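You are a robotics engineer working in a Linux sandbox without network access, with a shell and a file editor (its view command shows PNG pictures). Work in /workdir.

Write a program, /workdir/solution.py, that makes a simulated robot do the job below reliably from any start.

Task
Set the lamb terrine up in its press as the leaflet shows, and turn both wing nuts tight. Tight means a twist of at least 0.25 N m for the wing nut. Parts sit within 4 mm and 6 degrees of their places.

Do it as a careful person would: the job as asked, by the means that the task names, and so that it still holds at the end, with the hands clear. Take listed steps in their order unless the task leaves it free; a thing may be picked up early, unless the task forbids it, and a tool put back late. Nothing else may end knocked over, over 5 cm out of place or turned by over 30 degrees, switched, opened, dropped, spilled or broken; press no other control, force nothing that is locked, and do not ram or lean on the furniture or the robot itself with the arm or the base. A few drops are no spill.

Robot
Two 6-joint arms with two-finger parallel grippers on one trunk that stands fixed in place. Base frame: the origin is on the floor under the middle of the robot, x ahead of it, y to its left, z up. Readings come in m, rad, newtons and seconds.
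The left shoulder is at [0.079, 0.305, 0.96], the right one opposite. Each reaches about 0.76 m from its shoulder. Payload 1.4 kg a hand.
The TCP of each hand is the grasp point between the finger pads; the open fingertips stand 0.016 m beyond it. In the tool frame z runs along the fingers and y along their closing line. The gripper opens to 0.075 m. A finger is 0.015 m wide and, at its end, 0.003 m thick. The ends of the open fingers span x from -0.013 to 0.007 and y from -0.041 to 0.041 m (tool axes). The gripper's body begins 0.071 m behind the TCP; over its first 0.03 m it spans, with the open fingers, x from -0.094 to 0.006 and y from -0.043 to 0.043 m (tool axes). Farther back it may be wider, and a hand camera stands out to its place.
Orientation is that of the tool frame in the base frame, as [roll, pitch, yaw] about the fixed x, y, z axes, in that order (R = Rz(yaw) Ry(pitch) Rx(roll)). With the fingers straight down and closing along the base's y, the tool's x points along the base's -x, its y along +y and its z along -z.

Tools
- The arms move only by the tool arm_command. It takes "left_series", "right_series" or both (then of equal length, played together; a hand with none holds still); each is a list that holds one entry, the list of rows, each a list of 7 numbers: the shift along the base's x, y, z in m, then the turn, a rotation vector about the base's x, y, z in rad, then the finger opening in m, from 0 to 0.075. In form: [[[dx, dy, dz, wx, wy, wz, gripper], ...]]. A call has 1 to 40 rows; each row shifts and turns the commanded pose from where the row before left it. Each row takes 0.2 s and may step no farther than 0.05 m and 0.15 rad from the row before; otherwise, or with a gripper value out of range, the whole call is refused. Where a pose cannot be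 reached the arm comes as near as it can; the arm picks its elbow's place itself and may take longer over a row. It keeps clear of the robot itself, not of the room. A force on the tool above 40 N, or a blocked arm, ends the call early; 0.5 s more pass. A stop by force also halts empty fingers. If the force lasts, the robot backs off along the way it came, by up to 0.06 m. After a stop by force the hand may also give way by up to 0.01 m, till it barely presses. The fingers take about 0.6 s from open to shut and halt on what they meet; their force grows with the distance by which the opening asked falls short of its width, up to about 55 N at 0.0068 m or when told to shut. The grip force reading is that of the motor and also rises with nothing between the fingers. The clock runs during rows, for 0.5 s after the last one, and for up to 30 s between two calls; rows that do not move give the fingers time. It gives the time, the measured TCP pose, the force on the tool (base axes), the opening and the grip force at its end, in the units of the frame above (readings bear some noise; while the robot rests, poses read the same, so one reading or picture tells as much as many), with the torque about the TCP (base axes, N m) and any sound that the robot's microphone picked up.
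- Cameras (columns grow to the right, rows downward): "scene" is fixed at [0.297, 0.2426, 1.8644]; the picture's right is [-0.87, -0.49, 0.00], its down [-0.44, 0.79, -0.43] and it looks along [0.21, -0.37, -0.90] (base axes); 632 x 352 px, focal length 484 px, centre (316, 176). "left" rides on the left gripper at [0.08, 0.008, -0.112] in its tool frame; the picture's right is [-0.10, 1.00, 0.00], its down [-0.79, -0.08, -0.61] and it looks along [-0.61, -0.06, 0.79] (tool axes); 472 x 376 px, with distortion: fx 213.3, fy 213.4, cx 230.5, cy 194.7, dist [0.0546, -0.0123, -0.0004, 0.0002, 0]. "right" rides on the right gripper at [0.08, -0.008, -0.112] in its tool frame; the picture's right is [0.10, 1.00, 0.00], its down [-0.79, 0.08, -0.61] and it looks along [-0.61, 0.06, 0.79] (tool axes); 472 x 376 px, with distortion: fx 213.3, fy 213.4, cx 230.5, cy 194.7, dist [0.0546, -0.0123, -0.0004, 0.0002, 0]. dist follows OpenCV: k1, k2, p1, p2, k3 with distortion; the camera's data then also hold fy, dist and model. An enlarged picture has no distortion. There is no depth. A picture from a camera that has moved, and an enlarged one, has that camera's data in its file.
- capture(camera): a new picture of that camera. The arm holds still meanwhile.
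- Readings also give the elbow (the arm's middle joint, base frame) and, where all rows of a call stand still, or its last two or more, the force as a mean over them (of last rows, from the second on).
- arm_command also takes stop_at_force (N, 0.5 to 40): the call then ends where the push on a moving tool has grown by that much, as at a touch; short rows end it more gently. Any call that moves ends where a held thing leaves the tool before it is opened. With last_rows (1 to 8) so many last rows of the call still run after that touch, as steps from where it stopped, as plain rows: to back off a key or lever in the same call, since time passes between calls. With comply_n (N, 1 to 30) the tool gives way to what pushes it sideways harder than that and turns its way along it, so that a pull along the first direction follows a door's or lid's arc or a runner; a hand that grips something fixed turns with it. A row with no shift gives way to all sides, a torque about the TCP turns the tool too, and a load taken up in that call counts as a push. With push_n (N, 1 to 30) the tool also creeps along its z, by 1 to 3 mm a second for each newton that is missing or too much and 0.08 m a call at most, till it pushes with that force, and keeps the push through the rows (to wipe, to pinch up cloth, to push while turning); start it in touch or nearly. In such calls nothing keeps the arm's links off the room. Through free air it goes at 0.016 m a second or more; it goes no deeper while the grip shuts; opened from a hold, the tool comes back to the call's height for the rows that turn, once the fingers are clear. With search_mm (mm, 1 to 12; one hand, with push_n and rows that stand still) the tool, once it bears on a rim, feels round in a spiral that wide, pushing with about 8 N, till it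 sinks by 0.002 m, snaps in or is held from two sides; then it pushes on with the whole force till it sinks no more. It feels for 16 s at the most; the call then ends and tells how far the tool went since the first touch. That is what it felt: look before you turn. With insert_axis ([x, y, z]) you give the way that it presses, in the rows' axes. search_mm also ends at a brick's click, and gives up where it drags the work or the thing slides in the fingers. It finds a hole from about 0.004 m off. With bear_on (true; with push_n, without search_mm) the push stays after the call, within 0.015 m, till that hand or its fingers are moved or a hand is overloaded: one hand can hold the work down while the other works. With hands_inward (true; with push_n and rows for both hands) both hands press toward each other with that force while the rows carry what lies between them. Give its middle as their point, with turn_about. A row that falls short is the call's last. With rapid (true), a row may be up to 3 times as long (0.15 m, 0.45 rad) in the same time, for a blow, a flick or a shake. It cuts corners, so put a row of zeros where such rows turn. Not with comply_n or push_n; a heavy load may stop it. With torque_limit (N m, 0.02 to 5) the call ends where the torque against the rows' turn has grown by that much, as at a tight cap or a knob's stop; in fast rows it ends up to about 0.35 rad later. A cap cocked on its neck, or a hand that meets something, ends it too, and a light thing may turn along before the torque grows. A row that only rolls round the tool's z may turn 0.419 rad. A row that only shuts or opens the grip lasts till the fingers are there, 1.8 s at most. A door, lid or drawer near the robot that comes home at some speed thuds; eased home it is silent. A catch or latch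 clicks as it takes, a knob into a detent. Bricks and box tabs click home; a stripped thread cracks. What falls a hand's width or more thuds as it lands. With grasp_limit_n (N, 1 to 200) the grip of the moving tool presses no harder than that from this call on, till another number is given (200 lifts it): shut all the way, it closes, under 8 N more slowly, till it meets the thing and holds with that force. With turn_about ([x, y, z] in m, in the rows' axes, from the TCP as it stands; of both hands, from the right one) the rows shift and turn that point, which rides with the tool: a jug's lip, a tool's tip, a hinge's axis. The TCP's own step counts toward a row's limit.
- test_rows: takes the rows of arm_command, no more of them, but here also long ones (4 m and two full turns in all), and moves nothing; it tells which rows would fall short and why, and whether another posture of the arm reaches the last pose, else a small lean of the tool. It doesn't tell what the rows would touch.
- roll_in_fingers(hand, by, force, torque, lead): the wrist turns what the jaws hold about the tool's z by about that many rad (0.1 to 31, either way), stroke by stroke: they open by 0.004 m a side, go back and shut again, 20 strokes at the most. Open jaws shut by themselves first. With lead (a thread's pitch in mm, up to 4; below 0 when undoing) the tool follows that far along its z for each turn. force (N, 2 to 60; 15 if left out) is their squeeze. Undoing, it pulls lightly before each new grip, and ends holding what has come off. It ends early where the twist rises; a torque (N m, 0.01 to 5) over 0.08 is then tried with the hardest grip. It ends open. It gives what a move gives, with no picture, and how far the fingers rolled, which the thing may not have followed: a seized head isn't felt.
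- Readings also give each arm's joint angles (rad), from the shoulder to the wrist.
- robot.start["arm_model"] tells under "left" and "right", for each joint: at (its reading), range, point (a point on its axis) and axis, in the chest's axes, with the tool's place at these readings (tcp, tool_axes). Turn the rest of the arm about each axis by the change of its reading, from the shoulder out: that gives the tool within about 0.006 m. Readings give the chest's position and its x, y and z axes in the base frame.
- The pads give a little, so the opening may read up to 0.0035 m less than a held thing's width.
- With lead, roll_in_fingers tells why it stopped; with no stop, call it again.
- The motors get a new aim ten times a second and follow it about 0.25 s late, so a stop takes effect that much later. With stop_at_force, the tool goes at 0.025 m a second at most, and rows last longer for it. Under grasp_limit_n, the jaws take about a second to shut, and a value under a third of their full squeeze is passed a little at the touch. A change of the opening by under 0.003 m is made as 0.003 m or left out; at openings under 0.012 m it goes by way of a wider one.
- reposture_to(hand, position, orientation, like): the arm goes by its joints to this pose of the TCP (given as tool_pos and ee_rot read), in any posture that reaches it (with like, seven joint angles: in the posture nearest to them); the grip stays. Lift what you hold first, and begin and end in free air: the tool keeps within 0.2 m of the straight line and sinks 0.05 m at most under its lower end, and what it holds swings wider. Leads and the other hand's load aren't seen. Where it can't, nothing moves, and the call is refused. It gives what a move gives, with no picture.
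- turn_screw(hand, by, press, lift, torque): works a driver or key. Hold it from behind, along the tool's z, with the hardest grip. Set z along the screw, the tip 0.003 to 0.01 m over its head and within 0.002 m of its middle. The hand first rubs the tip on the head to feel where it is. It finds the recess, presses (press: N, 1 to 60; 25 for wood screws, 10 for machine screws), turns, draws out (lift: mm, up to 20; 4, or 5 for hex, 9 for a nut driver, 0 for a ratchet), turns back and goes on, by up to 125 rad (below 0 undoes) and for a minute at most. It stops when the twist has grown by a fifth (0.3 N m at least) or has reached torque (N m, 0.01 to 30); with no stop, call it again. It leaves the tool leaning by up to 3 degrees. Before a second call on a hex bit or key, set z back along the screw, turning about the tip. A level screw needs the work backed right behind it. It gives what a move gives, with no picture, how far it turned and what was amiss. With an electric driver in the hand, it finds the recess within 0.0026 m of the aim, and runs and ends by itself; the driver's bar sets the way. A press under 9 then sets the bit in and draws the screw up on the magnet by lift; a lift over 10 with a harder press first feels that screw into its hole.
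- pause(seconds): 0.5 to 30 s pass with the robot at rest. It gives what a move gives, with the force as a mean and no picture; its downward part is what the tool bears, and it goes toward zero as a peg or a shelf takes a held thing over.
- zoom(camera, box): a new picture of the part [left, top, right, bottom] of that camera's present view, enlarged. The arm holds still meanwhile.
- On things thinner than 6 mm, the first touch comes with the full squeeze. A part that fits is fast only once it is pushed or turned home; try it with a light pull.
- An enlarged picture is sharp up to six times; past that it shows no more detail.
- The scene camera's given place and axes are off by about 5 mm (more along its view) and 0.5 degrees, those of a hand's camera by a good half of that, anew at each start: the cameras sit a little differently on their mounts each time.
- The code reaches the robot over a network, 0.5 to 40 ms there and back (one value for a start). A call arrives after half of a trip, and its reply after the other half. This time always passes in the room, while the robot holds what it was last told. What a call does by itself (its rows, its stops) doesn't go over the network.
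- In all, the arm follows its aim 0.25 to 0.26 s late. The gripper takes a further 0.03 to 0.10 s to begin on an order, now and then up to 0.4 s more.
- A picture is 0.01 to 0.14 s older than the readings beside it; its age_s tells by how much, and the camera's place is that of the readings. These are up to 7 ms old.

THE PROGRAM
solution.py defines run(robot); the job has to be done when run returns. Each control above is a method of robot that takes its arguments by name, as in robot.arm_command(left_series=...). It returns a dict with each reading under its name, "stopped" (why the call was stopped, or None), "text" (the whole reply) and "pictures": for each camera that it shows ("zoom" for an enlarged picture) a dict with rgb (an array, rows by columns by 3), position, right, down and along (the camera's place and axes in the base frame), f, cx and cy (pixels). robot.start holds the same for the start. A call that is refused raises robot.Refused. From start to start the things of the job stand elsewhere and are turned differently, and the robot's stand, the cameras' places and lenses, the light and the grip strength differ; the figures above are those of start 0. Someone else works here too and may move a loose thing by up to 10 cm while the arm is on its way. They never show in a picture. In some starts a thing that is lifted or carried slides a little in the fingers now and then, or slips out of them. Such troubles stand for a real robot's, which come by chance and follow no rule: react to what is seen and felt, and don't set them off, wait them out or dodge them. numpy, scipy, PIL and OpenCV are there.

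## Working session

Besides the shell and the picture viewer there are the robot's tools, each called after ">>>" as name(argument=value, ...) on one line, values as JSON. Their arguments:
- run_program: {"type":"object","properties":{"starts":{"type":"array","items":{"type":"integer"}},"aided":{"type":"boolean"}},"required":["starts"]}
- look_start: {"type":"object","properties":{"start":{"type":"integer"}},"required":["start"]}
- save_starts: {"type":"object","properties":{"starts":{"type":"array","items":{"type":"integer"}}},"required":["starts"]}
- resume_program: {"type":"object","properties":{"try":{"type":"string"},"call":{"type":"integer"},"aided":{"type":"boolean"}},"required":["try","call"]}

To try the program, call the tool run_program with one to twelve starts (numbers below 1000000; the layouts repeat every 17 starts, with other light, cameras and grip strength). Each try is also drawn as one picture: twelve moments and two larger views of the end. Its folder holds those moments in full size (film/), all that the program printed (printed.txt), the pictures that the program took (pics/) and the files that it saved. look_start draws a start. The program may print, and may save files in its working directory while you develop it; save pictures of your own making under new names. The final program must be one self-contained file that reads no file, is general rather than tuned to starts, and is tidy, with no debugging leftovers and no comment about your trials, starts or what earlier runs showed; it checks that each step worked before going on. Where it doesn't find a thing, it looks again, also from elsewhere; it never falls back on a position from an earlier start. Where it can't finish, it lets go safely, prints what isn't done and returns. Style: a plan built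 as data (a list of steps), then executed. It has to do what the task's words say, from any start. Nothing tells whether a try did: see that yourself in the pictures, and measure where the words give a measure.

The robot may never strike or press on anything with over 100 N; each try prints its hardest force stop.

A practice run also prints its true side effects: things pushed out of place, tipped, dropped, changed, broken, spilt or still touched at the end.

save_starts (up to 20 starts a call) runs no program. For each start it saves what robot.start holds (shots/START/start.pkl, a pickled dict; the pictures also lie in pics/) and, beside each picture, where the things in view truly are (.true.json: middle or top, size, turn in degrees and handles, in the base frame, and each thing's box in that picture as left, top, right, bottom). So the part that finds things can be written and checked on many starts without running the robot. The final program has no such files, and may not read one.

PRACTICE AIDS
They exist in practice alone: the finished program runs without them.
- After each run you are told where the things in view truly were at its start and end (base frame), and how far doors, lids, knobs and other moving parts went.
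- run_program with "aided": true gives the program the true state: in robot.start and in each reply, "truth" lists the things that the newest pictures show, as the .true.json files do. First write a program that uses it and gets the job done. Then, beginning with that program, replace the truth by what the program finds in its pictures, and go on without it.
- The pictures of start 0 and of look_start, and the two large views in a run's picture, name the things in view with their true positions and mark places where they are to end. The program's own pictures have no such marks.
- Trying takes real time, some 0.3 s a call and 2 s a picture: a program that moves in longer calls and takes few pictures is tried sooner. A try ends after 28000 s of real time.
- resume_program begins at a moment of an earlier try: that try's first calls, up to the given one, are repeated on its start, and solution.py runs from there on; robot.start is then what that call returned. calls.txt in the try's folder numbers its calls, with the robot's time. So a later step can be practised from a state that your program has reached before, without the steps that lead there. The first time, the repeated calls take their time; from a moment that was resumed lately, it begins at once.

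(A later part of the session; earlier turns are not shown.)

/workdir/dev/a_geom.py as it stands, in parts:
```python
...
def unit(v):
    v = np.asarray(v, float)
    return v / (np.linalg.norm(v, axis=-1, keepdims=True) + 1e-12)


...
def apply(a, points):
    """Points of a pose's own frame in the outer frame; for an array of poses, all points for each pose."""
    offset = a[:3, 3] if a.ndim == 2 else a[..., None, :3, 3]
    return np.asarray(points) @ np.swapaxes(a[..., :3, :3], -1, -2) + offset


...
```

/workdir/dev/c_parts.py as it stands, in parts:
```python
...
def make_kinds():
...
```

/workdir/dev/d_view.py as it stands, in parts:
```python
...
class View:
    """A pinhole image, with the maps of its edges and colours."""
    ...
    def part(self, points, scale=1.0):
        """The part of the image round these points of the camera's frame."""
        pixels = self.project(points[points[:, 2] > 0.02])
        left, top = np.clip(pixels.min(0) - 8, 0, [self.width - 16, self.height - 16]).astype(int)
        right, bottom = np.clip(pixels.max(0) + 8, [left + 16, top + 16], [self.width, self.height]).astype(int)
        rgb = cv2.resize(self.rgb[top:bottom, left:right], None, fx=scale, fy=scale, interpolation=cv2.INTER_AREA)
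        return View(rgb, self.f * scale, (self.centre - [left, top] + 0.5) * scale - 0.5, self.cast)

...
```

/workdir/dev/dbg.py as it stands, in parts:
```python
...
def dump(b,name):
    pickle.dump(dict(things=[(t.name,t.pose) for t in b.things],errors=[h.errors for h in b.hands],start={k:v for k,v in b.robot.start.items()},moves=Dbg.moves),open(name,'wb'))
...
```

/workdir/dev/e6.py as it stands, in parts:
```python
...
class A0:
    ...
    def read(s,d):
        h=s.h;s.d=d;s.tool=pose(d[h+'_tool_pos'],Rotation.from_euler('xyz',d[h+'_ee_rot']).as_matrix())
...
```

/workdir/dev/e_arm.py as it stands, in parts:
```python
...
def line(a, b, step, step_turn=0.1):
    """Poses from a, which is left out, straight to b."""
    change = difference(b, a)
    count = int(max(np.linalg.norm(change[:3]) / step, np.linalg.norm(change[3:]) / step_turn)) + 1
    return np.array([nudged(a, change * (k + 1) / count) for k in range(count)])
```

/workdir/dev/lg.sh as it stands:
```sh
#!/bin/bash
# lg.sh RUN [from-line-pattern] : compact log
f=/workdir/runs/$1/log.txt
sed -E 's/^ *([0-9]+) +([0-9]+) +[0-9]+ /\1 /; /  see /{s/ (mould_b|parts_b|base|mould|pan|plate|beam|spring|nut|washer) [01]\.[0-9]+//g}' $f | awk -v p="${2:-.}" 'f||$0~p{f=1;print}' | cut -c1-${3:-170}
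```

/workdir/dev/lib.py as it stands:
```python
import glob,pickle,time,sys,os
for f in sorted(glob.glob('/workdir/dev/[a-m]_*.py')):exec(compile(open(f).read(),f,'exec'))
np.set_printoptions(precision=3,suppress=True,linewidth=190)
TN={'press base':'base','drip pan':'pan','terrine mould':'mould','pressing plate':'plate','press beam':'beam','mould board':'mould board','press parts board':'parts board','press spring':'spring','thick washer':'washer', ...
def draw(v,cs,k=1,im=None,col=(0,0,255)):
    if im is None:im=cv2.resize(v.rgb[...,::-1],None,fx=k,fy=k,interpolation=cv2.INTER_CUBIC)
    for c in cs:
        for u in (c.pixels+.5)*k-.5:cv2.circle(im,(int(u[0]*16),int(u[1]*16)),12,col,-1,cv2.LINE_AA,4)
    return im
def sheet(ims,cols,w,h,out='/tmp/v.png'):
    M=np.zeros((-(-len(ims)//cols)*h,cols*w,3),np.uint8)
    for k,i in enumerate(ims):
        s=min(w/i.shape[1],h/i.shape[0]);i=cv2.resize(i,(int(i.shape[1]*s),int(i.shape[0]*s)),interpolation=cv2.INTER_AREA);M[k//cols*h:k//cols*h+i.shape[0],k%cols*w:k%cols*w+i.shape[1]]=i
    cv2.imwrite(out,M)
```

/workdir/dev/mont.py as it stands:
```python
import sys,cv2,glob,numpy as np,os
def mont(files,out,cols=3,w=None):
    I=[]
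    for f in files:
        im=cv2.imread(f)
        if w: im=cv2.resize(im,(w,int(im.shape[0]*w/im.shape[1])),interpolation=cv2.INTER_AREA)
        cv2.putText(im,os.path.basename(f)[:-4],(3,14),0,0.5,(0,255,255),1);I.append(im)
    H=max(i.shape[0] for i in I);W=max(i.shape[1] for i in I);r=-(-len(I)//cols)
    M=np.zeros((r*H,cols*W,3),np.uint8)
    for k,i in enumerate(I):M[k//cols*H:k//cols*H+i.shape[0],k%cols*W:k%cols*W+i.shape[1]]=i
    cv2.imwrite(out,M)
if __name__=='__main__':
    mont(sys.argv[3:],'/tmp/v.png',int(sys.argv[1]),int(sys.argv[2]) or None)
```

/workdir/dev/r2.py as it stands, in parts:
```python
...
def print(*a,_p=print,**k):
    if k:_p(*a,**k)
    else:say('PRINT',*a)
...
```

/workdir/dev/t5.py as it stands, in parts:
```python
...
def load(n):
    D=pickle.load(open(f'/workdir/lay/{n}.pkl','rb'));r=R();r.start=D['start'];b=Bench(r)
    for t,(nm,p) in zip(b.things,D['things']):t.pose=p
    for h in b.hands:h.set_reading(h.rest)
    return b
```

>>> run_program(starts=[1,3,7,12,10], aided=true)

```text
start 1: the program ran to its end; ended at 1199 s after 983 calls; force stops 0; side effects: none; picture: runs/019_start1/film.png
truly, at the start (base frame, m): press base middle [0.621, -0.027, 0.816], turned -89.0 degrees; drip pan middle [0.464, 0.121, 0.748], turned -89.0 degrees; terrine mould middle [0.349, 0.123, 0.77], turned -89.0 degrees; pressing plate middle [0.412, -0.022, 0.758], turned 1.0 degrees; press beam middle [0.48, -0.223, 0.748], turned -91.0 degrees; press spring middle [0.423, -0.171, 0.755], turned -92.0 degrees; thick washer middle [0.411, -0.256, 0.749], turned 89.0 degrees; press spring middle [0.505, -0.002, 0.755], turned 96.0 degrees; thick washer middle [0.41, -0.316, 0.749], turned 89.0 degrees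; wing nut middle [0.359, -0.216, 0.748], turned -142.0 degrees; wing nut middle [0.399, -0.354, 0.748], turned 10.0 degrees; spout cap middle [0.342, 0.36, 0.748], turned 90.0 degrees; shaker lid middle [0.427, 0.368, 0.766], turned 90.0 degrees; press parts board middle [0.412, -0.222, 0.743], turned -91.0 degrees; mixing wheel middle [0.342, 0.275, 0.754], turned 90.0 degrees; drying board middle [0.387, 0.32, 0.739], turned -90.0 degrees
truly, at the end (base frame, m): press base middle [0.367, 0.075, 0.826], turned -89.0 degrees; drip pan middle [0.367, 0.074, 0.773], turned -88.0 degrees; terrine mould middle [0.368, 0.073, 0.799], turned -87.0 degrees; pressing plate middle [0.368, 0.072, 0.834], turned 94.0 degrees; press beam middle [0.367, 0.076, 0.86], turned -89.0 degrees; press spring middle [0.49, -0.074, 0.739], turned 103.0 degrees; thick washer middle [0.411, -0.256, 0.749], turned 89.0 degrees; press spring middle [0.364, 0.183, 0.883], turned 55.0 degrees; thick washer middle [0.41, -0.316, 0.749], turned 89.0 degrees; wing nut middle [0.359, -0.216, 0.748], turned -142.0 degrees; wing nut middle [0.399, -0.355, 0.748], turned 10.0 degrees; goat cheese round middle [0.317, 0.573, 0.748], turned 90.0 degrees; spout cap middle [0.342, 0.36, 0.748], turned 90.0 degrees; lamb patty middle [0.417, 0.607, 0.747], turned 90.0 degrees; topping board middle [0.317, 0.765, 0.735], turned -90.0 degrees; mixing wheel middle [0.342, 0.275, 0.754], turned 90.0 degrees

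start 3: the program ran to its end; ended at 945 s after 797 calls; force stops 0; side effects: none; picture: runs/019_start3/film.png
truly, at the start (base frame, m): press base middle [0.571, -0.006, 0.816], turned -86.0 degrees; drip pan middle [0.414, 0.216, 0.748], turned -91.0 degrees; terrine mould middle [0.299, 0.223, 0.77], turned -91.0 degrees; pressing plate middle [0.356, 0.075, 0.758], turned -1.0 degrees; press beam middle [0.433, -0.125, 0.748], turned -90.0 degrees; press spring middle [0.46, 0.086, 0.755], turned -121.0 degrees; thick washer middle [0.365, -0.16, 0.749], turned 90.0 degrees; press spring middle [0.349, -0.064, 0.755], turned 33.0 degrees; thick washer middle [0.365, -0.22, 0.749], turned 90.0 degrees; wing nut middle [0.244, 0.002, 0.74], turned 90.0 degrees; wing nut middle [0.315, -0.008, 0.748], turned -50.0 degrees; press parts board middle [0.365, -0.125, 0.743], turned -90.0 degrees; mould board middle [0.358, 0.177, 0.735], turned -91.0 degrees; wooden tray middle [0.41, -0.405, 0.747], turned -90.0 degrees; tea towel middle [0.388, -0.429, 0.759], its own corners [[0.537, -0.384, 0.737], [0.4, -0.407, 0.737], [0.268, -0.503, 0.748], [0.359, -0.442, 0.788]], 19% lying open; mixing wheel middle [0.292, 0.375, 0.754], turned 90.0 degrees
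truly, at the end (base frame, m): press base middle [0.316, 0.186, 0.826], turned -91.0 degrees; drip pan middle [0.317, 0.187, 0.773], turned -91.0 degrees; terrine mould middle [0.319, 0.188, 0.799], turned -91.0 degrees; pressing plate middle [0.32, 0.188, 0.834], turned -91.0 degrees; press beam middle [0.317, 0.186, 0.86], turned -91.0 degrees; press spring middle [0.318, 0.293, 0.883], turned -86.0 degrees; thick washer middle [0.365, -0.16, 0.749], turned 90.0 degrees; press spring middle [0.314, 0.078, 0.883], turned -99.0 degrees; thick washer middle [0.365, -0.22, 0.749], turned 90.0 degrees; wing nut middle [0.244, 0.002, 0.74], turned 90.0 degrees; wing nut middle [0.315, -0.008, 0.748], turned -50.0 degrees; spout cap middle [0.292, 0.46, 0.748], turned 90.0 degrees; goat cheese round middle [0.267, 0.673, 0.748], turned 90.0 degrees; mixing wheel middle [0.292, 0.375, 0.754], turned 90.0 degrees; shaker lid middle [0.377, 0.468, 0.766], turned 90.0 degrees; drying board middle [0.337, 0.42, 0.739], turned -90.0 degrees

start 7: the program ran to its end; ended at 1004 s after 770 calls; force stops 0; side effects: none; picture: runs/019_start7/film.png
truly, at the start (base frame, m): press base middle [0.684, 0.059, 0.816], turned -88.0 degrees; drip pan middle [0.52, 0.215, 0.748], turned -90.0 degrees; terrine mould middle [0.405, 0.22, 0.77], turned -90.0 degrees; pressing plate middle [0.465, 0.073, 0.758], turned 0.0 degrees; press beam middle [0.533, -0.125, 0.748], turned -90.0 degrees; press spring middle [0.582, 0.023, 0.745], turned 1.0 degrees; thick washer middle [0.465, -0.16, 0.749], turned 90.0 degrees; press spring middle [0.486, -0.035, 0.755], turned 49.0 degrees; thick washer middle [0.465, -0.22, 0.749], turned 90.0 degrees; wing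 nut middle [0.578, -0.17, 0.738], turned 91.0 degrees; wing nut middle [0.393, -0.032, 0.748], turned -13.0 degrees; spout cap middle [0.392, 0.46, 0.748], turned 90.0 degrees; mixing wheel middle [0.392, 0.375, 0.754], turned 90.0 degrees; drying board middle [0.437, 0.42, 0.739], turned -90.0 degrees; shaker lid middle [0.477, 0.468, 0.766], turned 90.0 degrees; sealing ring middle [0.477, 0.375, 0.75], turned 90.0 degrees
truly, at the end (base frame, m): press base middle [0.423, 0.17, 0.826], turned -89.0 degrees; drip pan middle [0.423, 0.171, 0.773], turned 91.0 degrees; terrine mould middle [0.424, 0.17, 0.799], turned -89.0 degrees; pressing plate middle [0.423, 0.17, 0.834], turned 91.0 degrees; press beam middle [0.423, 0.17, 0.86], turned -89.0 degrees; press spring middle [0.422, 0.277, 0.883], turned 73.0 degrees; thick washer middle [0.424, 0.163, 0.869], turned 42.0 degrees; press spring middle [0.425, 0.062, 0.883], turned 33.0 degrees; thick washer middle [0.467, -0.218, 0.749], turned 90.0 degrees; wing nut middle [0.578, -0.17, 0.738], turned 91.0 degrees; wing nut middle [0.394, -0.03, 0.748], turned -13.0 degrees; spout cap middle [0.392, 0.46, 0.748], turned 90.0 degrees; mixing wheel middle [0.392, 0.375, 0.754], turned 90.0 degrees; drying board middle [0.437, 0.42, 0.739], turned -90.0 degrees

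start 12: the program ran to its end; ended at 864 s after 673 calls; force stops 0; side effects: none; picture: runs/019_start12/film.png
truly, at the start (base frame, m): press base middle [0.582, 0.051, 0.816], turned 94.0 degrees; drip pan middle [0.42, 0.215, 0.748], turned -90.0 degrees; terrine mould middle [0.305, 0.22, 0.77], turned -90.0 degrees; pressing plate middle [0.365, 0.073, 0.758], turned 0.0 degrees; press beam middle [0.433, -0.125, 0.748], turned -90.0 degrees; press spring middle [0.422, 0.023, 0.745], turned 95.0 degrees; thick washer middle [0.365, -0.16, 0.749], turned 90.0 degrees; press spring middle [0.367, -0.016, 0.755], turned -99.0 degrees; thick washer middle [0.365, -0.22, 0.749], turned 90.0 degrees; wing nut middle [0.293, -0.1, 0.748], turned 151.0 degrees; wing nut middle [0.309, -0.243, 0.748], turned 124.0 degrees; spout cap middle [0.292, 0.46, 0.748], turned 90.0 degrees; shaker lid middle [0.377, 0.468, 0.766], turned 90.0 degrees; mixing wheel middle [0.292, 0.375, 0.754], turned 90.0 degrees; press parts board middle [0.365, -0.125, 0.743], turned -90.0 degrees; drying board middle [0.337, 0.42, 0.739], turned -90.0 degrees
truly, at the end (base frame, m): press base middle [0.41, 0.175, 0.826], turned 89.0 degrees; drip pan middle [0.41, 0.176, 0.773], turned -91.0 degrees; terrine mould middle [0.411, 0.176, 0.799], turned 89.0 degrees; pressing plate middle [0.411, 0.176, 0.834], turned -91.0 degrees; press beam middle [0.41, 0.176, 0.86], turned -90.0 degrees; press spring middle [0.411, 0.283, 0.883], turned -17.0 degrees; thick washer middle [0.365, -0.16, 0.749], turned 90.0 degrees; press spring middle [0.409, 0.067, 0.883], turned 125.0 degrees; thick washer middle [0.365, -0.22, 0.749], turned 90.0 degrees; wing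 nut middle [0.293, -0.1, 0.748], turned 151.0 degrees; wing nut middle [0.309, -0.243, 0.748], turned 124.0 degrees; spout cap middle [0.292, 0.46, 0.748], turned 90.0 degrees; goat cheese round middle [0.267, 0.673, 0.748], turned 90.0 degrees; mixing wheel middle [0.292, 0.375, 0.754], turned 90.0 degrees; shaker lid middle [0.377, 0.468, 0.766], turned 90.0 degrees; drying board middle [0.337, 0.42, 0.739], turned -90.0 degrees

start 10: the program ran to its end; ended at 802 s after 607 calls; force stops 0; side effects: none; picture: runs/019_start10/film.png
truly, at the start (base frame, m): press base middle [0.64, -0.028, 0.816], turned -92.0 degrees; drip pan middle [0.47, 0.165, 0.748], turned -90.0 degrees; terrine mould middle [0.355, 0.17, 0.77], turned -90.0 degrees; pressing plate middle [0.415, 0.023, 0.758], turned 0.0 degrees; press beam middle [0.485, -0.176, 0.748], turned -87.0 degrees; press spring middle [0.43, -0.032, 0.745], turned 9.0 degrees; thick washer middle [0.419, -0.214, 0.749], turned 93.0 degrees; press spring middle [0.541, -0.039, 0.739], turned 59.0 degrees; thick washer middle [0.422, -0.274, 0.749], turned 93.0 degrees; wing nut middle [0.363, -0.036, 0.739], turned -93.0 degrees; wing nut middle [0.37, -0.165, 0.748], turned -130.0 degrees; spout cap middle [0.342, 0.41, 0.748], turned 90.0 degrees; mixing wheel middle [0.342, 0.325, 0.754], turned 90.0 degrees; shaker lid middle [0.427, 0.418, 0.766], turned 90.0 degrees; drying board middle [0.387, 0.37, 0.739], turned -90.0 degrees; press parts board middle [0.417, -0.179, 0.743], turned -87.0 degrees
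truly, at the end (base frame, m): press base middle [0.375, 0.127, 0.826], turned -90.0 degrees; drip pan middle [0.374, 0.126, 0.773], turned -90.0 degrees; terrine mould middle [0.374, 0.127, 0.799], turned -90.0 degrees; pressing plate middle [0.374, 0.127, 0.834], turned -91.0 degrees; press beam middle [0.374, 0.126, 0.86], turned -90.0 degrees; press spring middle [0.374, 0.235, 0.883], turned -8.0 degrees; thick washer middle [0.419, -0.214, 0.749], turned 93.0 degrees; press spring middle [0.375, 0.02, 0.897], turned 21.0 degrees; thick washer middle [0.422, -0.274, 0.749], turned 93.0 degrees; wing nut middle [0.355, -0.105, 0.748], turned -2.0 degrees; wing nut middle [0.37, -0.166, 0.748], turned -130.0 degrees; spout cap middle [0.342, 0.41, 0.748], turned 90.0 degrees; mixing wheel middle [0.342, 0.325, 0.754], turned 90.0 degrees; tea towel middle [0.438, -0.479, 0.759], its own corners [[0.587, -0.434, 0.737], [0.45, -0.457, 0.737], [0.318, -0.553, 0.748], [0.409, -0.492, 0.788]], 19% lying open; shaker lid middle [0.427, 0.418, 0.766], turned 90.0 degrees; drying board middle [0.387, 0.37, 0.739], turned -90.0 degrees
```

```bash
cd /workdir/runs
for s in 1 3 7 12 10; do echo == $s; grep -E "STEP|PRINT|END" 019_start$s/log.txt | grep -v "False$" | cut -c1-170 | head -24; tail -1 019_start$s/log.txt; done
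```

```text
== 1
   0     0     2 STEP stand the base within reach True
 172   262   413 PRINT stand the base within reach: the base doesn't stand well
 172   262   413 STEP stand the base within reach 1
 514   652   975 PRINT put the first spring on: the spring doesn't sit in its place
 514   652   975 STEP put the first spring on 1
 640   787  1175 PRINT put the first spring on: the spring doesn't go in
 640   787  1175 STEP put the first spring on 2
 814  1002  1473 PRINT put the second spring on: the spring doesn't go in
 814  1002  1473 STEP put the second spring on 1
 957  1161  1680 PRINT put the second spring on: the spring doesn't sit in its place
 957  1161  1680 STEP put the second spring on 2
 980  1189  1709 PRINT put the second spring on: there is no way to bring the spring to its place
 980  1189  1709 PRINT Not done: put the second spring on; put the first washer on; put the second washer on; start the first wing nut; start the second wing nut; run the
 983  1198  1715 STATE 99 call 983
== 3
   0     0     2 STEP stand the base within reach True
 281   362   605 PRINT lay the pressing plate on the terrine: the plate doesn't sit in its place
 281   362   605 STEP lay the pressing plate on the terrine 1
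 581   691  1075 PRINT put the second spring on: the spring doesn't go in
 581   691  1075 STEP put the second spring on 1
 716   842  1295 PRINT put the second spring on: the spring doesn't go in
 716   842  1295 STEP put the second spring on 2
 793   930  1404 PRINT put the second spring on: the spring doesn't sit in its place
 793   930  1404 PRINT Not done: put the second spring on; put the first washer on; put the second washer on; start the first wing nut; start the second wing nut; run the
 797   945  1413 STATE 99 call 797
== 7
   0     0     2 STEP stand the base within reach True
 382   496   790 PRINT lay the beam over the posts: the beam can't be put down as it is held
 382   496   790 STEP lay the beam over the posts 1
 680   888  1294 PRINT put the first washer on: the washer doesn't go in
 680   888  1294 STEP put the first washer on 1
 734   964  1386 PRINT put the first washer on: the fingers missed the washer
 734   964  1386 STEP put the first washer on 2
 766   996  1419 PRINT put the first washer on: the fingers missed the washer
 766   996  1419 PRINT Not done: put the first washer on; put the second washer on; start the first wing nut; start the second wing nut; run the wing nuts down; turn both
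 770  1004  1426 STATE 99 call 770
== 12
   0     0     3 STEP stand the base within reach True
 445   604   907 PRINT put the second spring on: the spring doesn't sit in its place
 445   604   907 STEP put the second spring on 1
 567   728  1080 PRINT put the second spring on: the spring doesn't go in
 567   728  1080 STEP put the second spring on 2
 670   854  1247 PRINT put the second spring on: the spring doesn't sit in its place
 670   854  1247 PRINT Not done: put the second spring on; put the first washer on; put the second washer on; start the first wing nut; start the second wing nut; run the
 673   864  1252 STATE 99 call 673
== 10
   0     0     1 STEP stand the base within reach True
 492   674   983 PRINT put the second spring on: the spring doesn't sit in its place
 492   674   983 STEP put the second spring on 1
 547   730  1053 PRINT put the second spring on: the spring doesn't sit in its place
 547   730  1053 STEP put the second spring on 2
 604   792  1138 PRINT put the second spring on: the spring doesn't sit in its place
 604   792  1138 PRINT Not done: put the second spring on; put the first washer on; put the second washer on; start the first wing nut; start the second wing nut; run the
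 607   802  1145 STATE 99 call 607
```

```bash
cd /workdir/dev; ./lg.sh 019_start12 "STEP lay the pressing" 130 | head -150
```

```text
253 STEP lay the pressing plate on the terrine False
253   misfit plate 203.8 -75.5
253 take plate
253 route plate
253    -> left lean 0 w23 [284 31 775 t180 y90] to [422 179 816 t0 y89]
257   see 74 left f450 z1.6 *plate 0.84(9 2 0|0/0)
259   see 75 left f584 z1.2 *plate 0.82(9 2 0|0/0)
260   settle -3.7 -1.3 4.3 a0.3 > 1x > 0.4 0.5 -0.2 a0.2
262   see 76 left f516 z1.7 *plate 0.84(9 2 0|0/0)
262   settle -0.1 -0.1 1.3 a0.2 > 0x > -0.1 -0.1 1.3 a0.2
263   shut [23.6]
265   see 77 left f367 z1.9 *plate 0.85(9 1 -0|1/1)
265 insert plate 0
265 line_up plate 0
266   settle -2.2 -0.9 2.6 a0.3 > 0x > -2.2 -0.9 2.6 a0.3
267   see 78 left f267 z2.6 *base 0.70(10 1 -0|0/0)
268   see 79 left f370 z2.2 *plate 0.79(10 2 3|0/0)
268 aim_in plate 0
270   see 80 left f1278 z1.8 *plate 0.92(9 2 2|1/1)
271   see 81 left f834 z1.9 *plate 0.84(9 2 2|1/1)
272   settle -1.9 -0.2 4.4 a0.5 > 1x > -0.8 -0.4 1.2 a0.4
274   see 82 left f1278 z2.3 *plate 0.95(9 3 1|0/1)
275   see 83 left f876 z1.2 *plate 0.80(9 3 1|1/1)
279   settle -0.7 0.3 0.5 a0.4 > 4x > 0.1 0.6 -1.2 a0.4
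284   settle 0.2 0.6 0.7 a0.4 > 4x > 1.0 -0.6 1.7 a0.3
286   see 84 left f1278 z1.8 *plate 0.97(10 2 2|1/1)
287   see 85 left f833 z2.0 *plate 0.86(10 2 1|1/1)
287   misfit plate 2.5 14.0
288   bear -0.2 dz [-0.84]
288 rub left 0.0025 0.0175
290   see 86 left f1278 z2.0 *plate 0.98(9 3 1|1/1)
291   see 87 left f840 z1.6 *plate 0.85(9 3 1|0/1)
291   misfit plate 0.9 9.7
293   bear -0.15 dz [0.16]
293   misfit plate 0.3 1.8
293   misfit plate 0.3 1.8
293   misfit plate 0.3 1.8
293 let_go left
296   see 88 left f432 z3.0 *plate 0.70(11 3 1|2/0)
296   misfit plate 0.9 3.0
296 STATE 4 call 296
296 STEP lay the beam over the posts False
296   misfit beam 301.9 -111.9
296 take beam
296 route beam
296    -> left lean 30 w30 [442 -117 759 t150 y90] to [420 177 852 t0 y89]
299   see 89 left f395 z3.8 *beam 0.89(9 1 -0|0/0)
301   see 90 left f632 z3.7 *beam 0.91(9 1 -0|0/0)
303   settle -1.2 4.7 2.7 a0.5 > 2x > 1.1 -0.7 -0.5 a0.3
305   see 91 left f546 z1.4 *beam 0.89(9 1 -0|0/0)
308   settle -1.0 1.8 -0.6 a0.6 > 3x > 0.1 -0.7 -1.5 a0.3
309   shut [29.5]
311   see 92 left f304 z2.1 *beam 0.81(9 0 -0|0/0)
311 insert beam 0
311 line_up beam 0
312   settle -1.2 0.6 0.7 a0.8 > 0x > -1.2 0.6 0.7 a0.8
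313   see 93 left f337 z2.5 *base 0.81(10 1 -0|0/0)
314   see 94 left f309 z3.2 *beam 0.86(8 1 2|1/1)
314 aim_in beam 0
316   see 95 left f343 z1.8 *beam 0.82(9 1 1|1/1)
317   see 96 left f1277 z0.8 *beam 0.91(9 1 1|1/1)
318   settle -2.0 0.7 4.5 a0.7 > 1x > 0.5 0.6 0.4 a0.1
320   see 97 left f350 z2.3 *beam 0.91(9 1 2|0/0)
321   see 98 left f1278 z0.4 *beam 0.91(9 1 2|0/0)
324   settle 0.5 0.7 -0.6 a0.2 > 3x > 0.4 0.1 -0.6 a0.3
329   settle 1.0 -0.4 0.9 a0.5 > 4x > -0.3 -0.1 1.1 a0.1
331   see 99 left f334 z2.2 *beam 0.85(10 0 2|0/0)
332   see 100 left f1279 z0.4 *beam 0.90(10 0 2|0/0)
332   misfit beam 1.1 53.8
334   bear -0.15 dz [-0.99]
334   misfit beam 0.3 2.3
334   misfit beam 0.3 2.3
334   misfit beam 0.3 2.3
334 let_go left
337   see 101 left f377 z3.9 *beam 0.72(9 1 1|0/0)
337   misfit beam 1.0 2.5
337 STATE 5 call 337
337 STEP put the first spring on False
337   misfit spring 304.6 -127.3
337   misfit spring 262.8 -137.9
337 inspect spring
340   see 102 left f1279 z2.2 *spring 0.87(9 1 -0|1/0)
341 take spring
341 route spring
341    -> left lean 20 w18 [429 23 760 t160 y37] to [422 287 868 t0 y89]
344   see 103 left f1278 z1.9 *spring 0.88(9 1 -0|1/0)
346   see 104 left f1281 z4.5 *spring 0.86(9 1 -0|1/0)
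347   settle -4.5 -2.7 4.3 a0.4 > 1x > -0.9 -0.8 -0.3 a0.2
349   see 105 left f1277 z2.2 *spring 0.79(9 1 -0|1/0)
353   settle -0.9 0.3 0.3 a0.1 > 4x > 0.2 0.1 -0.9 a0.2
354   shut [17.7]
356   see 106 left f1293 z1.3 *spring 0.88(8 1 -1|1/0)
356 insert spring 1
356 line_up spring 1
358   settle -1.0 1.5 2.1 a0.4 > 0x > -1.0 1.5 2.1 a0.4
359   see 107 left f455 z3.1 *base 0.81(10 1 0|0/0)
360   see 108 left f1293 z2.1 *spring 0.83(10 3 1|0/1)
360 aim_in spring 1
362   see 109 left f1279 z1.7 *spring 0.84(11 3 0|0/1)
363   settle 0.1 1.3 2.0 a0.3 > 1x > -0.5 0.1 0.2 a0.3
365   see 110 left f1293 z1.3 *spring 0.85(10 3 0|0/1)
369   settle -0.7 1.1 1.0 a0.2 > 4x > -0.6 -0.1 -0.8 a0.2
371   settle -0.1 -0.7 1.1 a0.3 > 1x > 0.0 0.1 0.7 a0.1
373   see 111 left f1293 z1.1 *spring 0.85(10 3 -0|1/0)
373   misfit spring 2.8 43.7
374   bear -0.2 dz [0.68]
374 rub left 0.0025 0
376   see 112 left f1293 z1.9 *spring 0.84(10 4 -0|1/0)
376   misfit spring 2.7 43.7
377   bear -0.2 dz [0.42]
377 rub left 0.005 0
379   see 113 left f1293 z0.9 *spring 0.84(10 3 -1|1/0)
379   misfit spring 5.0 43.0
379 aim_in spring 1
381   see 114 left f1293 z1.3 *spring 0.85(10 4 0|1/1)
382   settle 0.4 1.2 -1.8 a0.8 > 1x > -0.5 -0.3 0.9 a0.1
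384   see 115 left f1293 z1.0 *spring 0.83(10 4 -0|0/0)
388   settle -0.4 0.6 3.3 a0.2 > 4x > 0.4 0.2 -0.5 a0.3
393   settle 0.7 0.5 1.0 a0.3 > 4x > -0.0 -0.0 -1.6 a0.3
395   see 116 left f1293 z2.8 *spring 0.84(10 5 -0|1/0)
395   misfit spring 0.7 34.5
397   bear -0.15 dz [-0.75]
397   misfit spring 1.0 1.1
397   misfit spring 1.0 1.1
397   misfit spring 1.0 1.1
397 let_go left
400   see 117 left f1278 z1.5 *spring 0.82(10 3 1|2/0)
400   misfit spring 1.4 1.3
400 STATE 6 call 400
400 STEP put the second spring on False
400   misfit spring 92.5 -127.2
400 inspect spring
404   see 118 right f1279 z1.6 *spring 0.72(9 2 0|1/0)
405 take spring
405 route spring
405    -> left lean 10 w18 [374 -11 770 t170 y114] to [419 67 868 t0 y89]
409   see 119 left f1276 z1.6 *spring 0.61(9 2 0|1/0)
411   see 120 left f1293 z2.1 *spring 0.54(9 2 0|1/0)
412   settle -0.7 1.9 2.6 a0.7 > 1x > 1.1 0.2 0.9 a0.2
414   see 121 left f1276 z0.8 *spring 0.55(9 2 0|1/0)
418   settle 0.6 0.6 0.4 a0.2 > 4x > 0.5 0.2 -1.1 a0.1
419   shut [17.3]
421   see 122 left f1135 z1.9 *spring 0.67(8 1 -2|7/1)
421 insert spring -1
421 line_up spring -1
423   settle 4.5 -5.3 1.5 a1.9 > 1x > 1.1 -1.1 1.5 a0.6
424   see 123 left f392 z3.3 *base 0.35(10 1 0|0/0)
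425   see 124 left f1216 z1.6 *spring 0.67(8 2 0|1/8)
425 aim_in spring -1
427   see 125 left f1063 z1.2 *spring 0.67(8 1 -1|0/7)
```

```bash
cd /workdir/dev; ./lg.sh 019_start12 "^425 aim_in" 110 | grep -v -E "settle|bear" | head -60
```

```text
425 aim_in spring -1
427   see 125 left f1063 z1.2 *spring 0.67(8 1 -1|0/7)
430   see 126 left f1161 z2.6 *spring 0.69(8 2 0|1/7)
437   see 127 left f1246 z1.1 *spring 0.67(8 2 0|0/7)
437   misfit spring 2.1 35.4
439   misfit spring 1.0 14.5
439 rub left 0.002 0
440   misfit spring 1.2 14.3
440 rub left 0.002 0
441   misfit spring 1.1 14.4
441 rub left 0.002 0
442 let_go left
445   see 128 left f1278 z1.8 *spring 0.69(8 2 -1|5/1)
445   misfit spring 4.0 13.8
445 PRINT put the second spring on: the spring doesn't sit in its place
445 STATE 7 call 445
445 STEP put the second spring on 1
445 free left
446 free right
461   see 129 scene f1934 z4.3
461   see 130 scene f1934 z2.8
461   misfit spring 4.1 14.9
461 inspect spring
464   see 131 left f1292 z0.4 *spring 0.48(8 1 -1|4/1)
466   see 132 left f1161 z1.4 *spring 0.67(15 -2 -8|3/1)
466 take spring
466 route spring
466    -> left lean 23 w18 [421 68 903 t157 y154] to [418 67 867 t0 y89]
469   see 133 left f1276 z2.5 *spring 0.65(14 -1 -5|4/1)
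471   see 134 left f1276 z1.8 *spring 0.62(13 -1 -5|5/1)
474   see 135 left f1187 z1.3 *spring 0.58(13 -1 -4|5/1)
479   shut [17.9]
481   see 136 left f1089 z1.3 *spring 0.61(14 -1 -3|7/0)
481 insert spring -1
481 line_up spring -1
484   see 137 left f327 z3.0 *base 0.55(10 2 -0|0/0)
485   see 138 left f1134 z1.4 *spring 0.50(13 -2 -2|4/7)
486   see 139 left f895 z1.4 *spring 0.64(15 -2 -3|5/7)
486 aim_in spring -1
488   see 140 left f936 z2.0 *spring 0.66(15 -4 -4|0/8)
493   see 141 left f1074 z0.8 *spring 0.64(14 -3 -4|0/8)
500   see 142 left f1216 z1.1 *spring 0.67(14 -3 -5|0/8)
500   misfit spring 0.8 40.9
501 rub left 0.0025 0
503   see 143 left f1216 z0.6 *spring 0.67(15 -3 -4|1/8)
503   misfit spring 1.0 41.3
504 rub left 0.005 0
506   see 144 left f1216 z1.8 *spring 0.60(15 -3 -5|1/8)
506   misfit spring 0.7 40.9
506 aim_in spring -1
508   see 145 left f990 z1.2 *spring 0.61(15 -3 -4|0/8)
512   see 146 left f1104 z2.7 *spring 0.65(16 -3 -4|0/9)
522   see 147 left f1216 z0.4 *spring 0.63(16 -3 -5|1/7)
522   misfit spring 1.2 40.7
523 rub left 0.0025 0
525   see 148 left f1216 z0.4 *spring 0.64(15 -3 -5|1/8)
525   misfit spring 0.9 41.0
526 rub left 0.005 0
528   see 149 left f1216 z0.6 *spring 0.68(15 -3 -5|1/8)
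528   misfit spring 0.4 40.6
```

```bash
cd /workdir/dev; R=../runs/019_start12; python mont.py 4 490 $R/see110.jpg $R/see111.jpg $R/see116.jpg $R/see117.jpg $R/see119.jpg $R/see121.jpg $R/see122.jpg $R/see123.jpg $R/see124.jpg $R/see126.jpg $R/see127.jpg $R/see128.jpg
```

```text
(no output)
```

View /tmp/v.png

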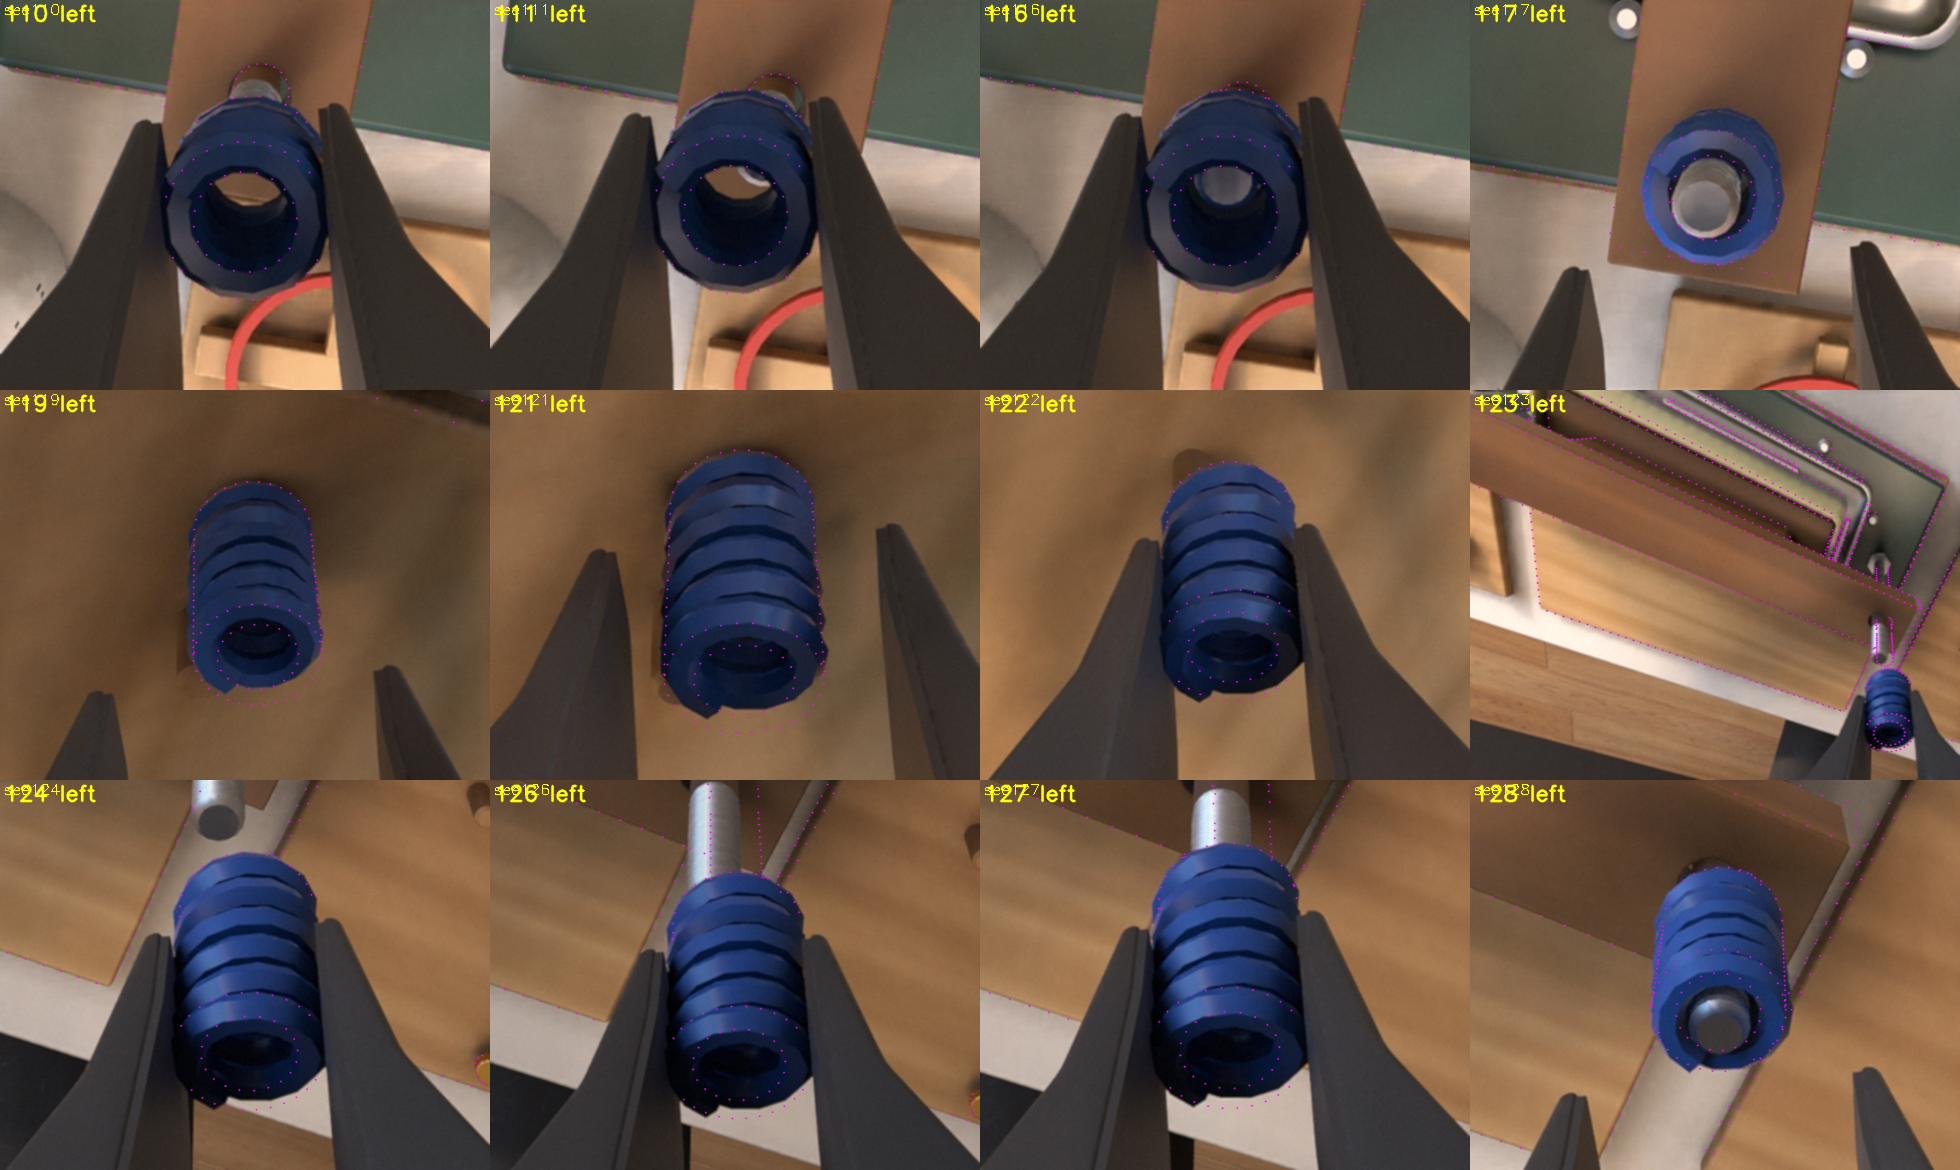

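```bash
cd /workdir/dev; cat > m12.py <<'EOF'
exec(open('/workdir/dev/lib.py').read())
K=make_kinds();L=[]
for f in sorted(glob.glob('/workdir/runs/019_*/look*.pkl')):
    d=pickle.load(open(f,'rb'))
    for i,t in enumerate(d['things']):
        if t[0]=='spring' and t[3] and d['f']>900 and d['tool'] is not None:
            c=apply(t[1],K['spring'].shape.middle);L.append((f,i,np.degrees(np.arccos(abs(unit(c)@t[1][:3,2]))),d['f']/c[2]/1e3,d['gap'],t[4]))
pickle.dump(L,open('/tmp/springs.pkl','wb'));print(len(L))
S=sorted([l for l in L if l[4]>.025],key=lambda l:-l[2]);ims=[]
for l in S[:24:3]:
    d=pickle.load(open(l[0],'rb'));v=View(cv2.imdecode(d['png'],1),d['f'],d['centre'],d['cast']);print(l[0][13:],l[2:])
    w=v.part(apply(d['things'][l[1]][1],K['spring'].shape.hull*1.15-[0,0,.002]));im=(255*(w.rgb[...,::-1]/255.)**.55).astype(np.uint8);ims.append(cv2.resize(im,None,fx=4,fy=4,interpolation=cv2.INTER_CUBIC))
sheet(ims,4,480,560)
EOF
python m12.py
```

```text
359
/019_start7/look144.pkl (np.float64(73.83392515718515), np.float64(7.782753833520316), 0.0304, '(7 10 -0|0/0)')
/019_start7/look151.pkl (np.float64(67.16672897405314), np.float64(6.952332631082754), 0.0301, '(7 9 -0|3/0)')
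/019_start1/look149.pkl (np.float64(63.52645253427736), np.float64(7.770305730149633), 0.0304, '(7 5 0|0/0)')
/019_start7/look140.pkl (np.float64(61.089821189919974), np.float64(5.960235524308897), 0.0749, '(4 9 -0|0/0)')
/019_start1/look198.pkl (np.float64(59.64345279811841), np.float64(7.826891096649317), 0.0301, '(9 4 -1|0/0)')
/019_start7/look155.pkl (np.float64(58.556788556404626), np.float64(7.653002203532666), 0.0301, '(8 11 -0|0/0)')
/019_start7/look168.pkl (np.float64(55.260499288742494), np.float64(6.88830616823378), 0.0304, '(7 6 -3|2/0)')
/019_start1/look146.pkl (np.float64(51.76395415928293), np.float64(6.474031203584191), 0.075, '(7 5 0|0/0)')
```

View /tmp/v.png

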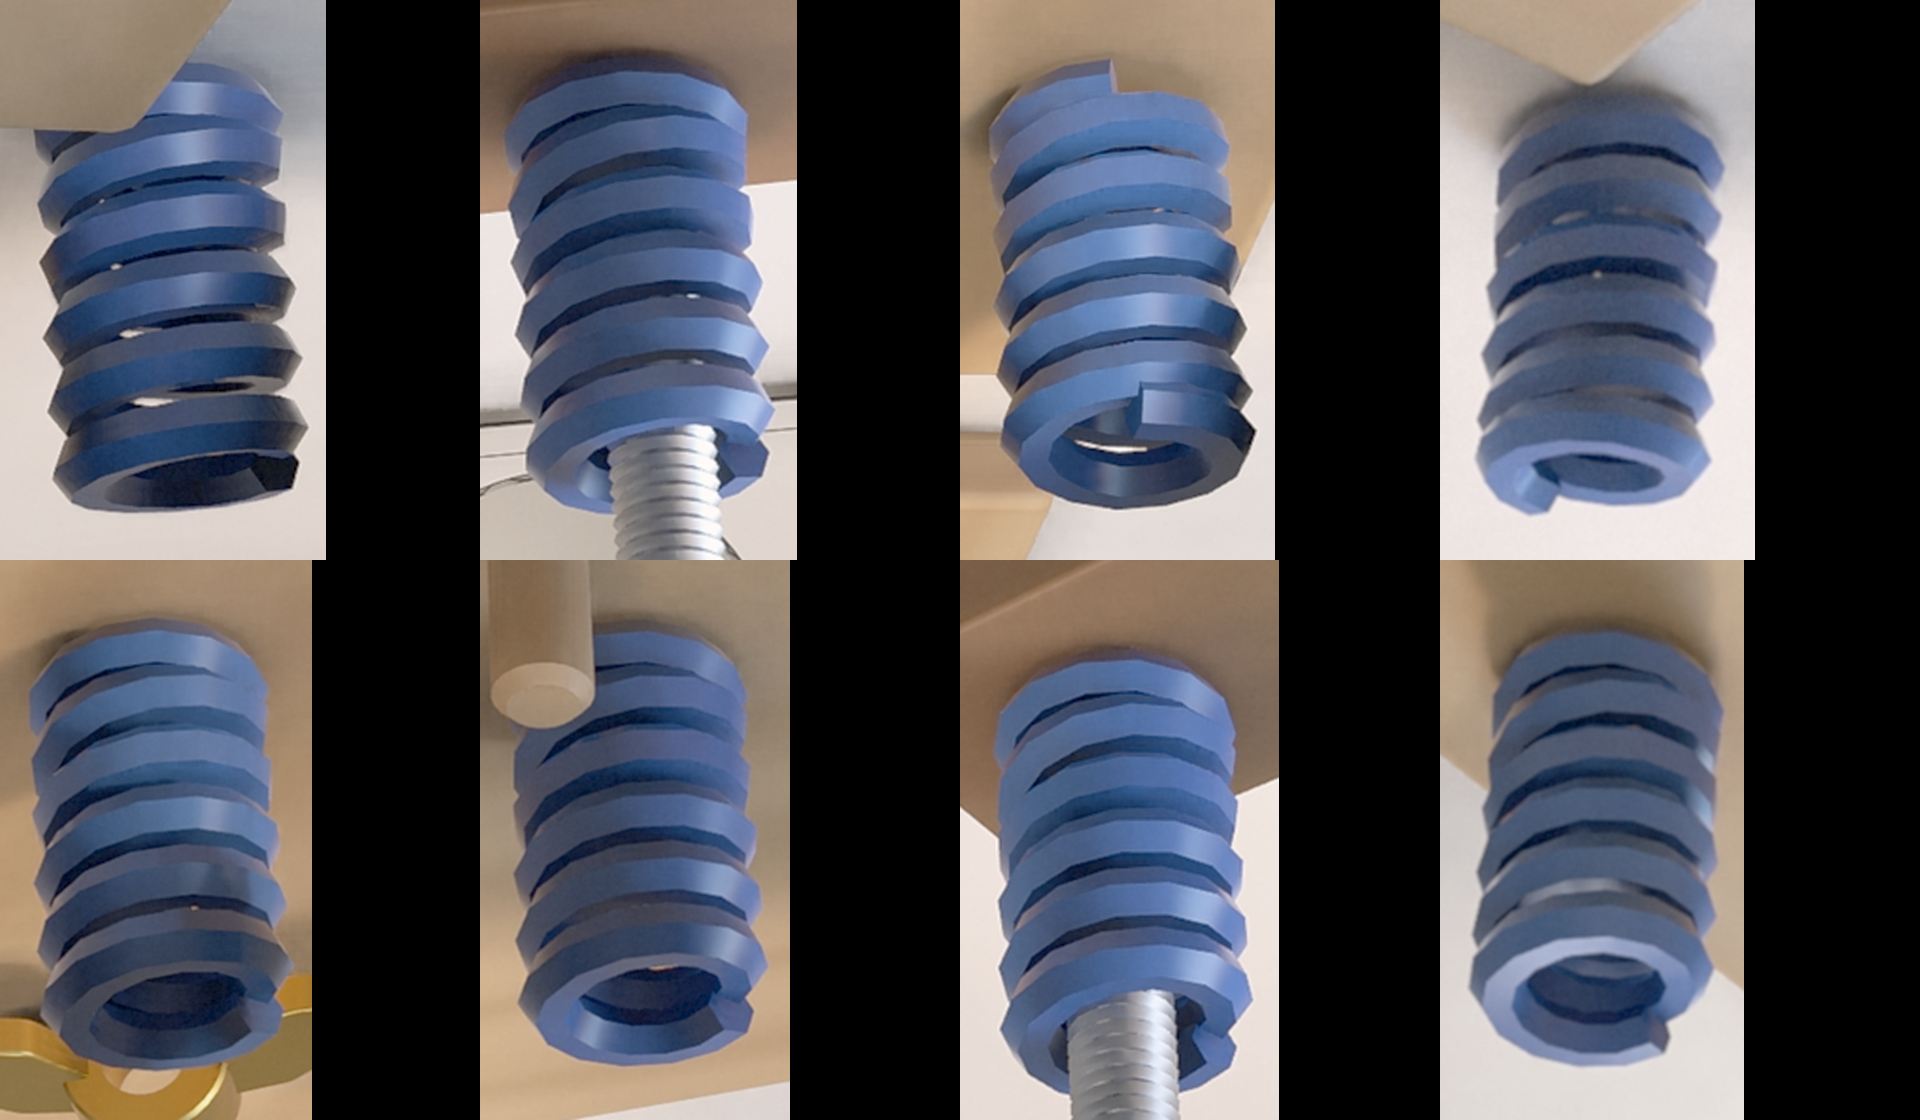

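```bash
cd /workdir/dev; cat > m13.py <<'EOF'
exec(open('/workdir/dev/lib.py').read())
W=300;im=np.full((W*3,W*6,3),255,np.uint8);S=np.array([80,80,80,10,10,10])
for r,run in enumerate(('019_start12','019_start1','019_start7')):
    M=[m for m in pickle.load(open(f'/workdir/runs/{run}/moves.pkl','rb')) if m['h']=='left']
    for a,b in zip(M,M[1:]):
        dq=b['q']-a['q'];e=b['aim']-b['q']+b['tau']/S
        if abs(b['load'])>.11 or b['load']<0 or np.abs(b['aim']-a['aim']).max()>.06 or b['gap']>.06:continue
        for j in range(6):
            x,y=dq[j]/.03,e[j]/(.02 if j<3 else .04)
            if abs(x)<1 and abs(y)<1:cv2.circle(im,(int(W*(j+.5+x/2)),int(W*(r+.5-y/2))),1,(0,0,220) if b['rows']<=3 else (200,0,0),-1)
    for j in range(6):
        cv2.rectangle(im,(W*j,W*r),(W*j+W,W*r+W),(0,0,0));cv2.line(im,(W*j,W*r+W//2),(W*j+W,W*r+W//2),(180,180,180));cv2.line(im,(W*j+W//2,W*r),(W*j+W//2,W*r+W),(180,180,180))
cv2.imwrite('/tmp/v.png',im)
EOF
python m13.py; grep -h STOPPED ../runs/01[89]_*/log.txt | cut -c1-300 | sort -k6 | uniq -f5 | head; grep -h TEXT ../runs/019_*/log.txt | cut -c18-200 | sed -E 's/[0-9.]+/N/g' | sort | uniq -c | sort -rn | head
```

```text
 421   600  1032 STOPPED stopped in row 6 (left hand): the held thing left the tool; the commanded pose is now the measured one
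```

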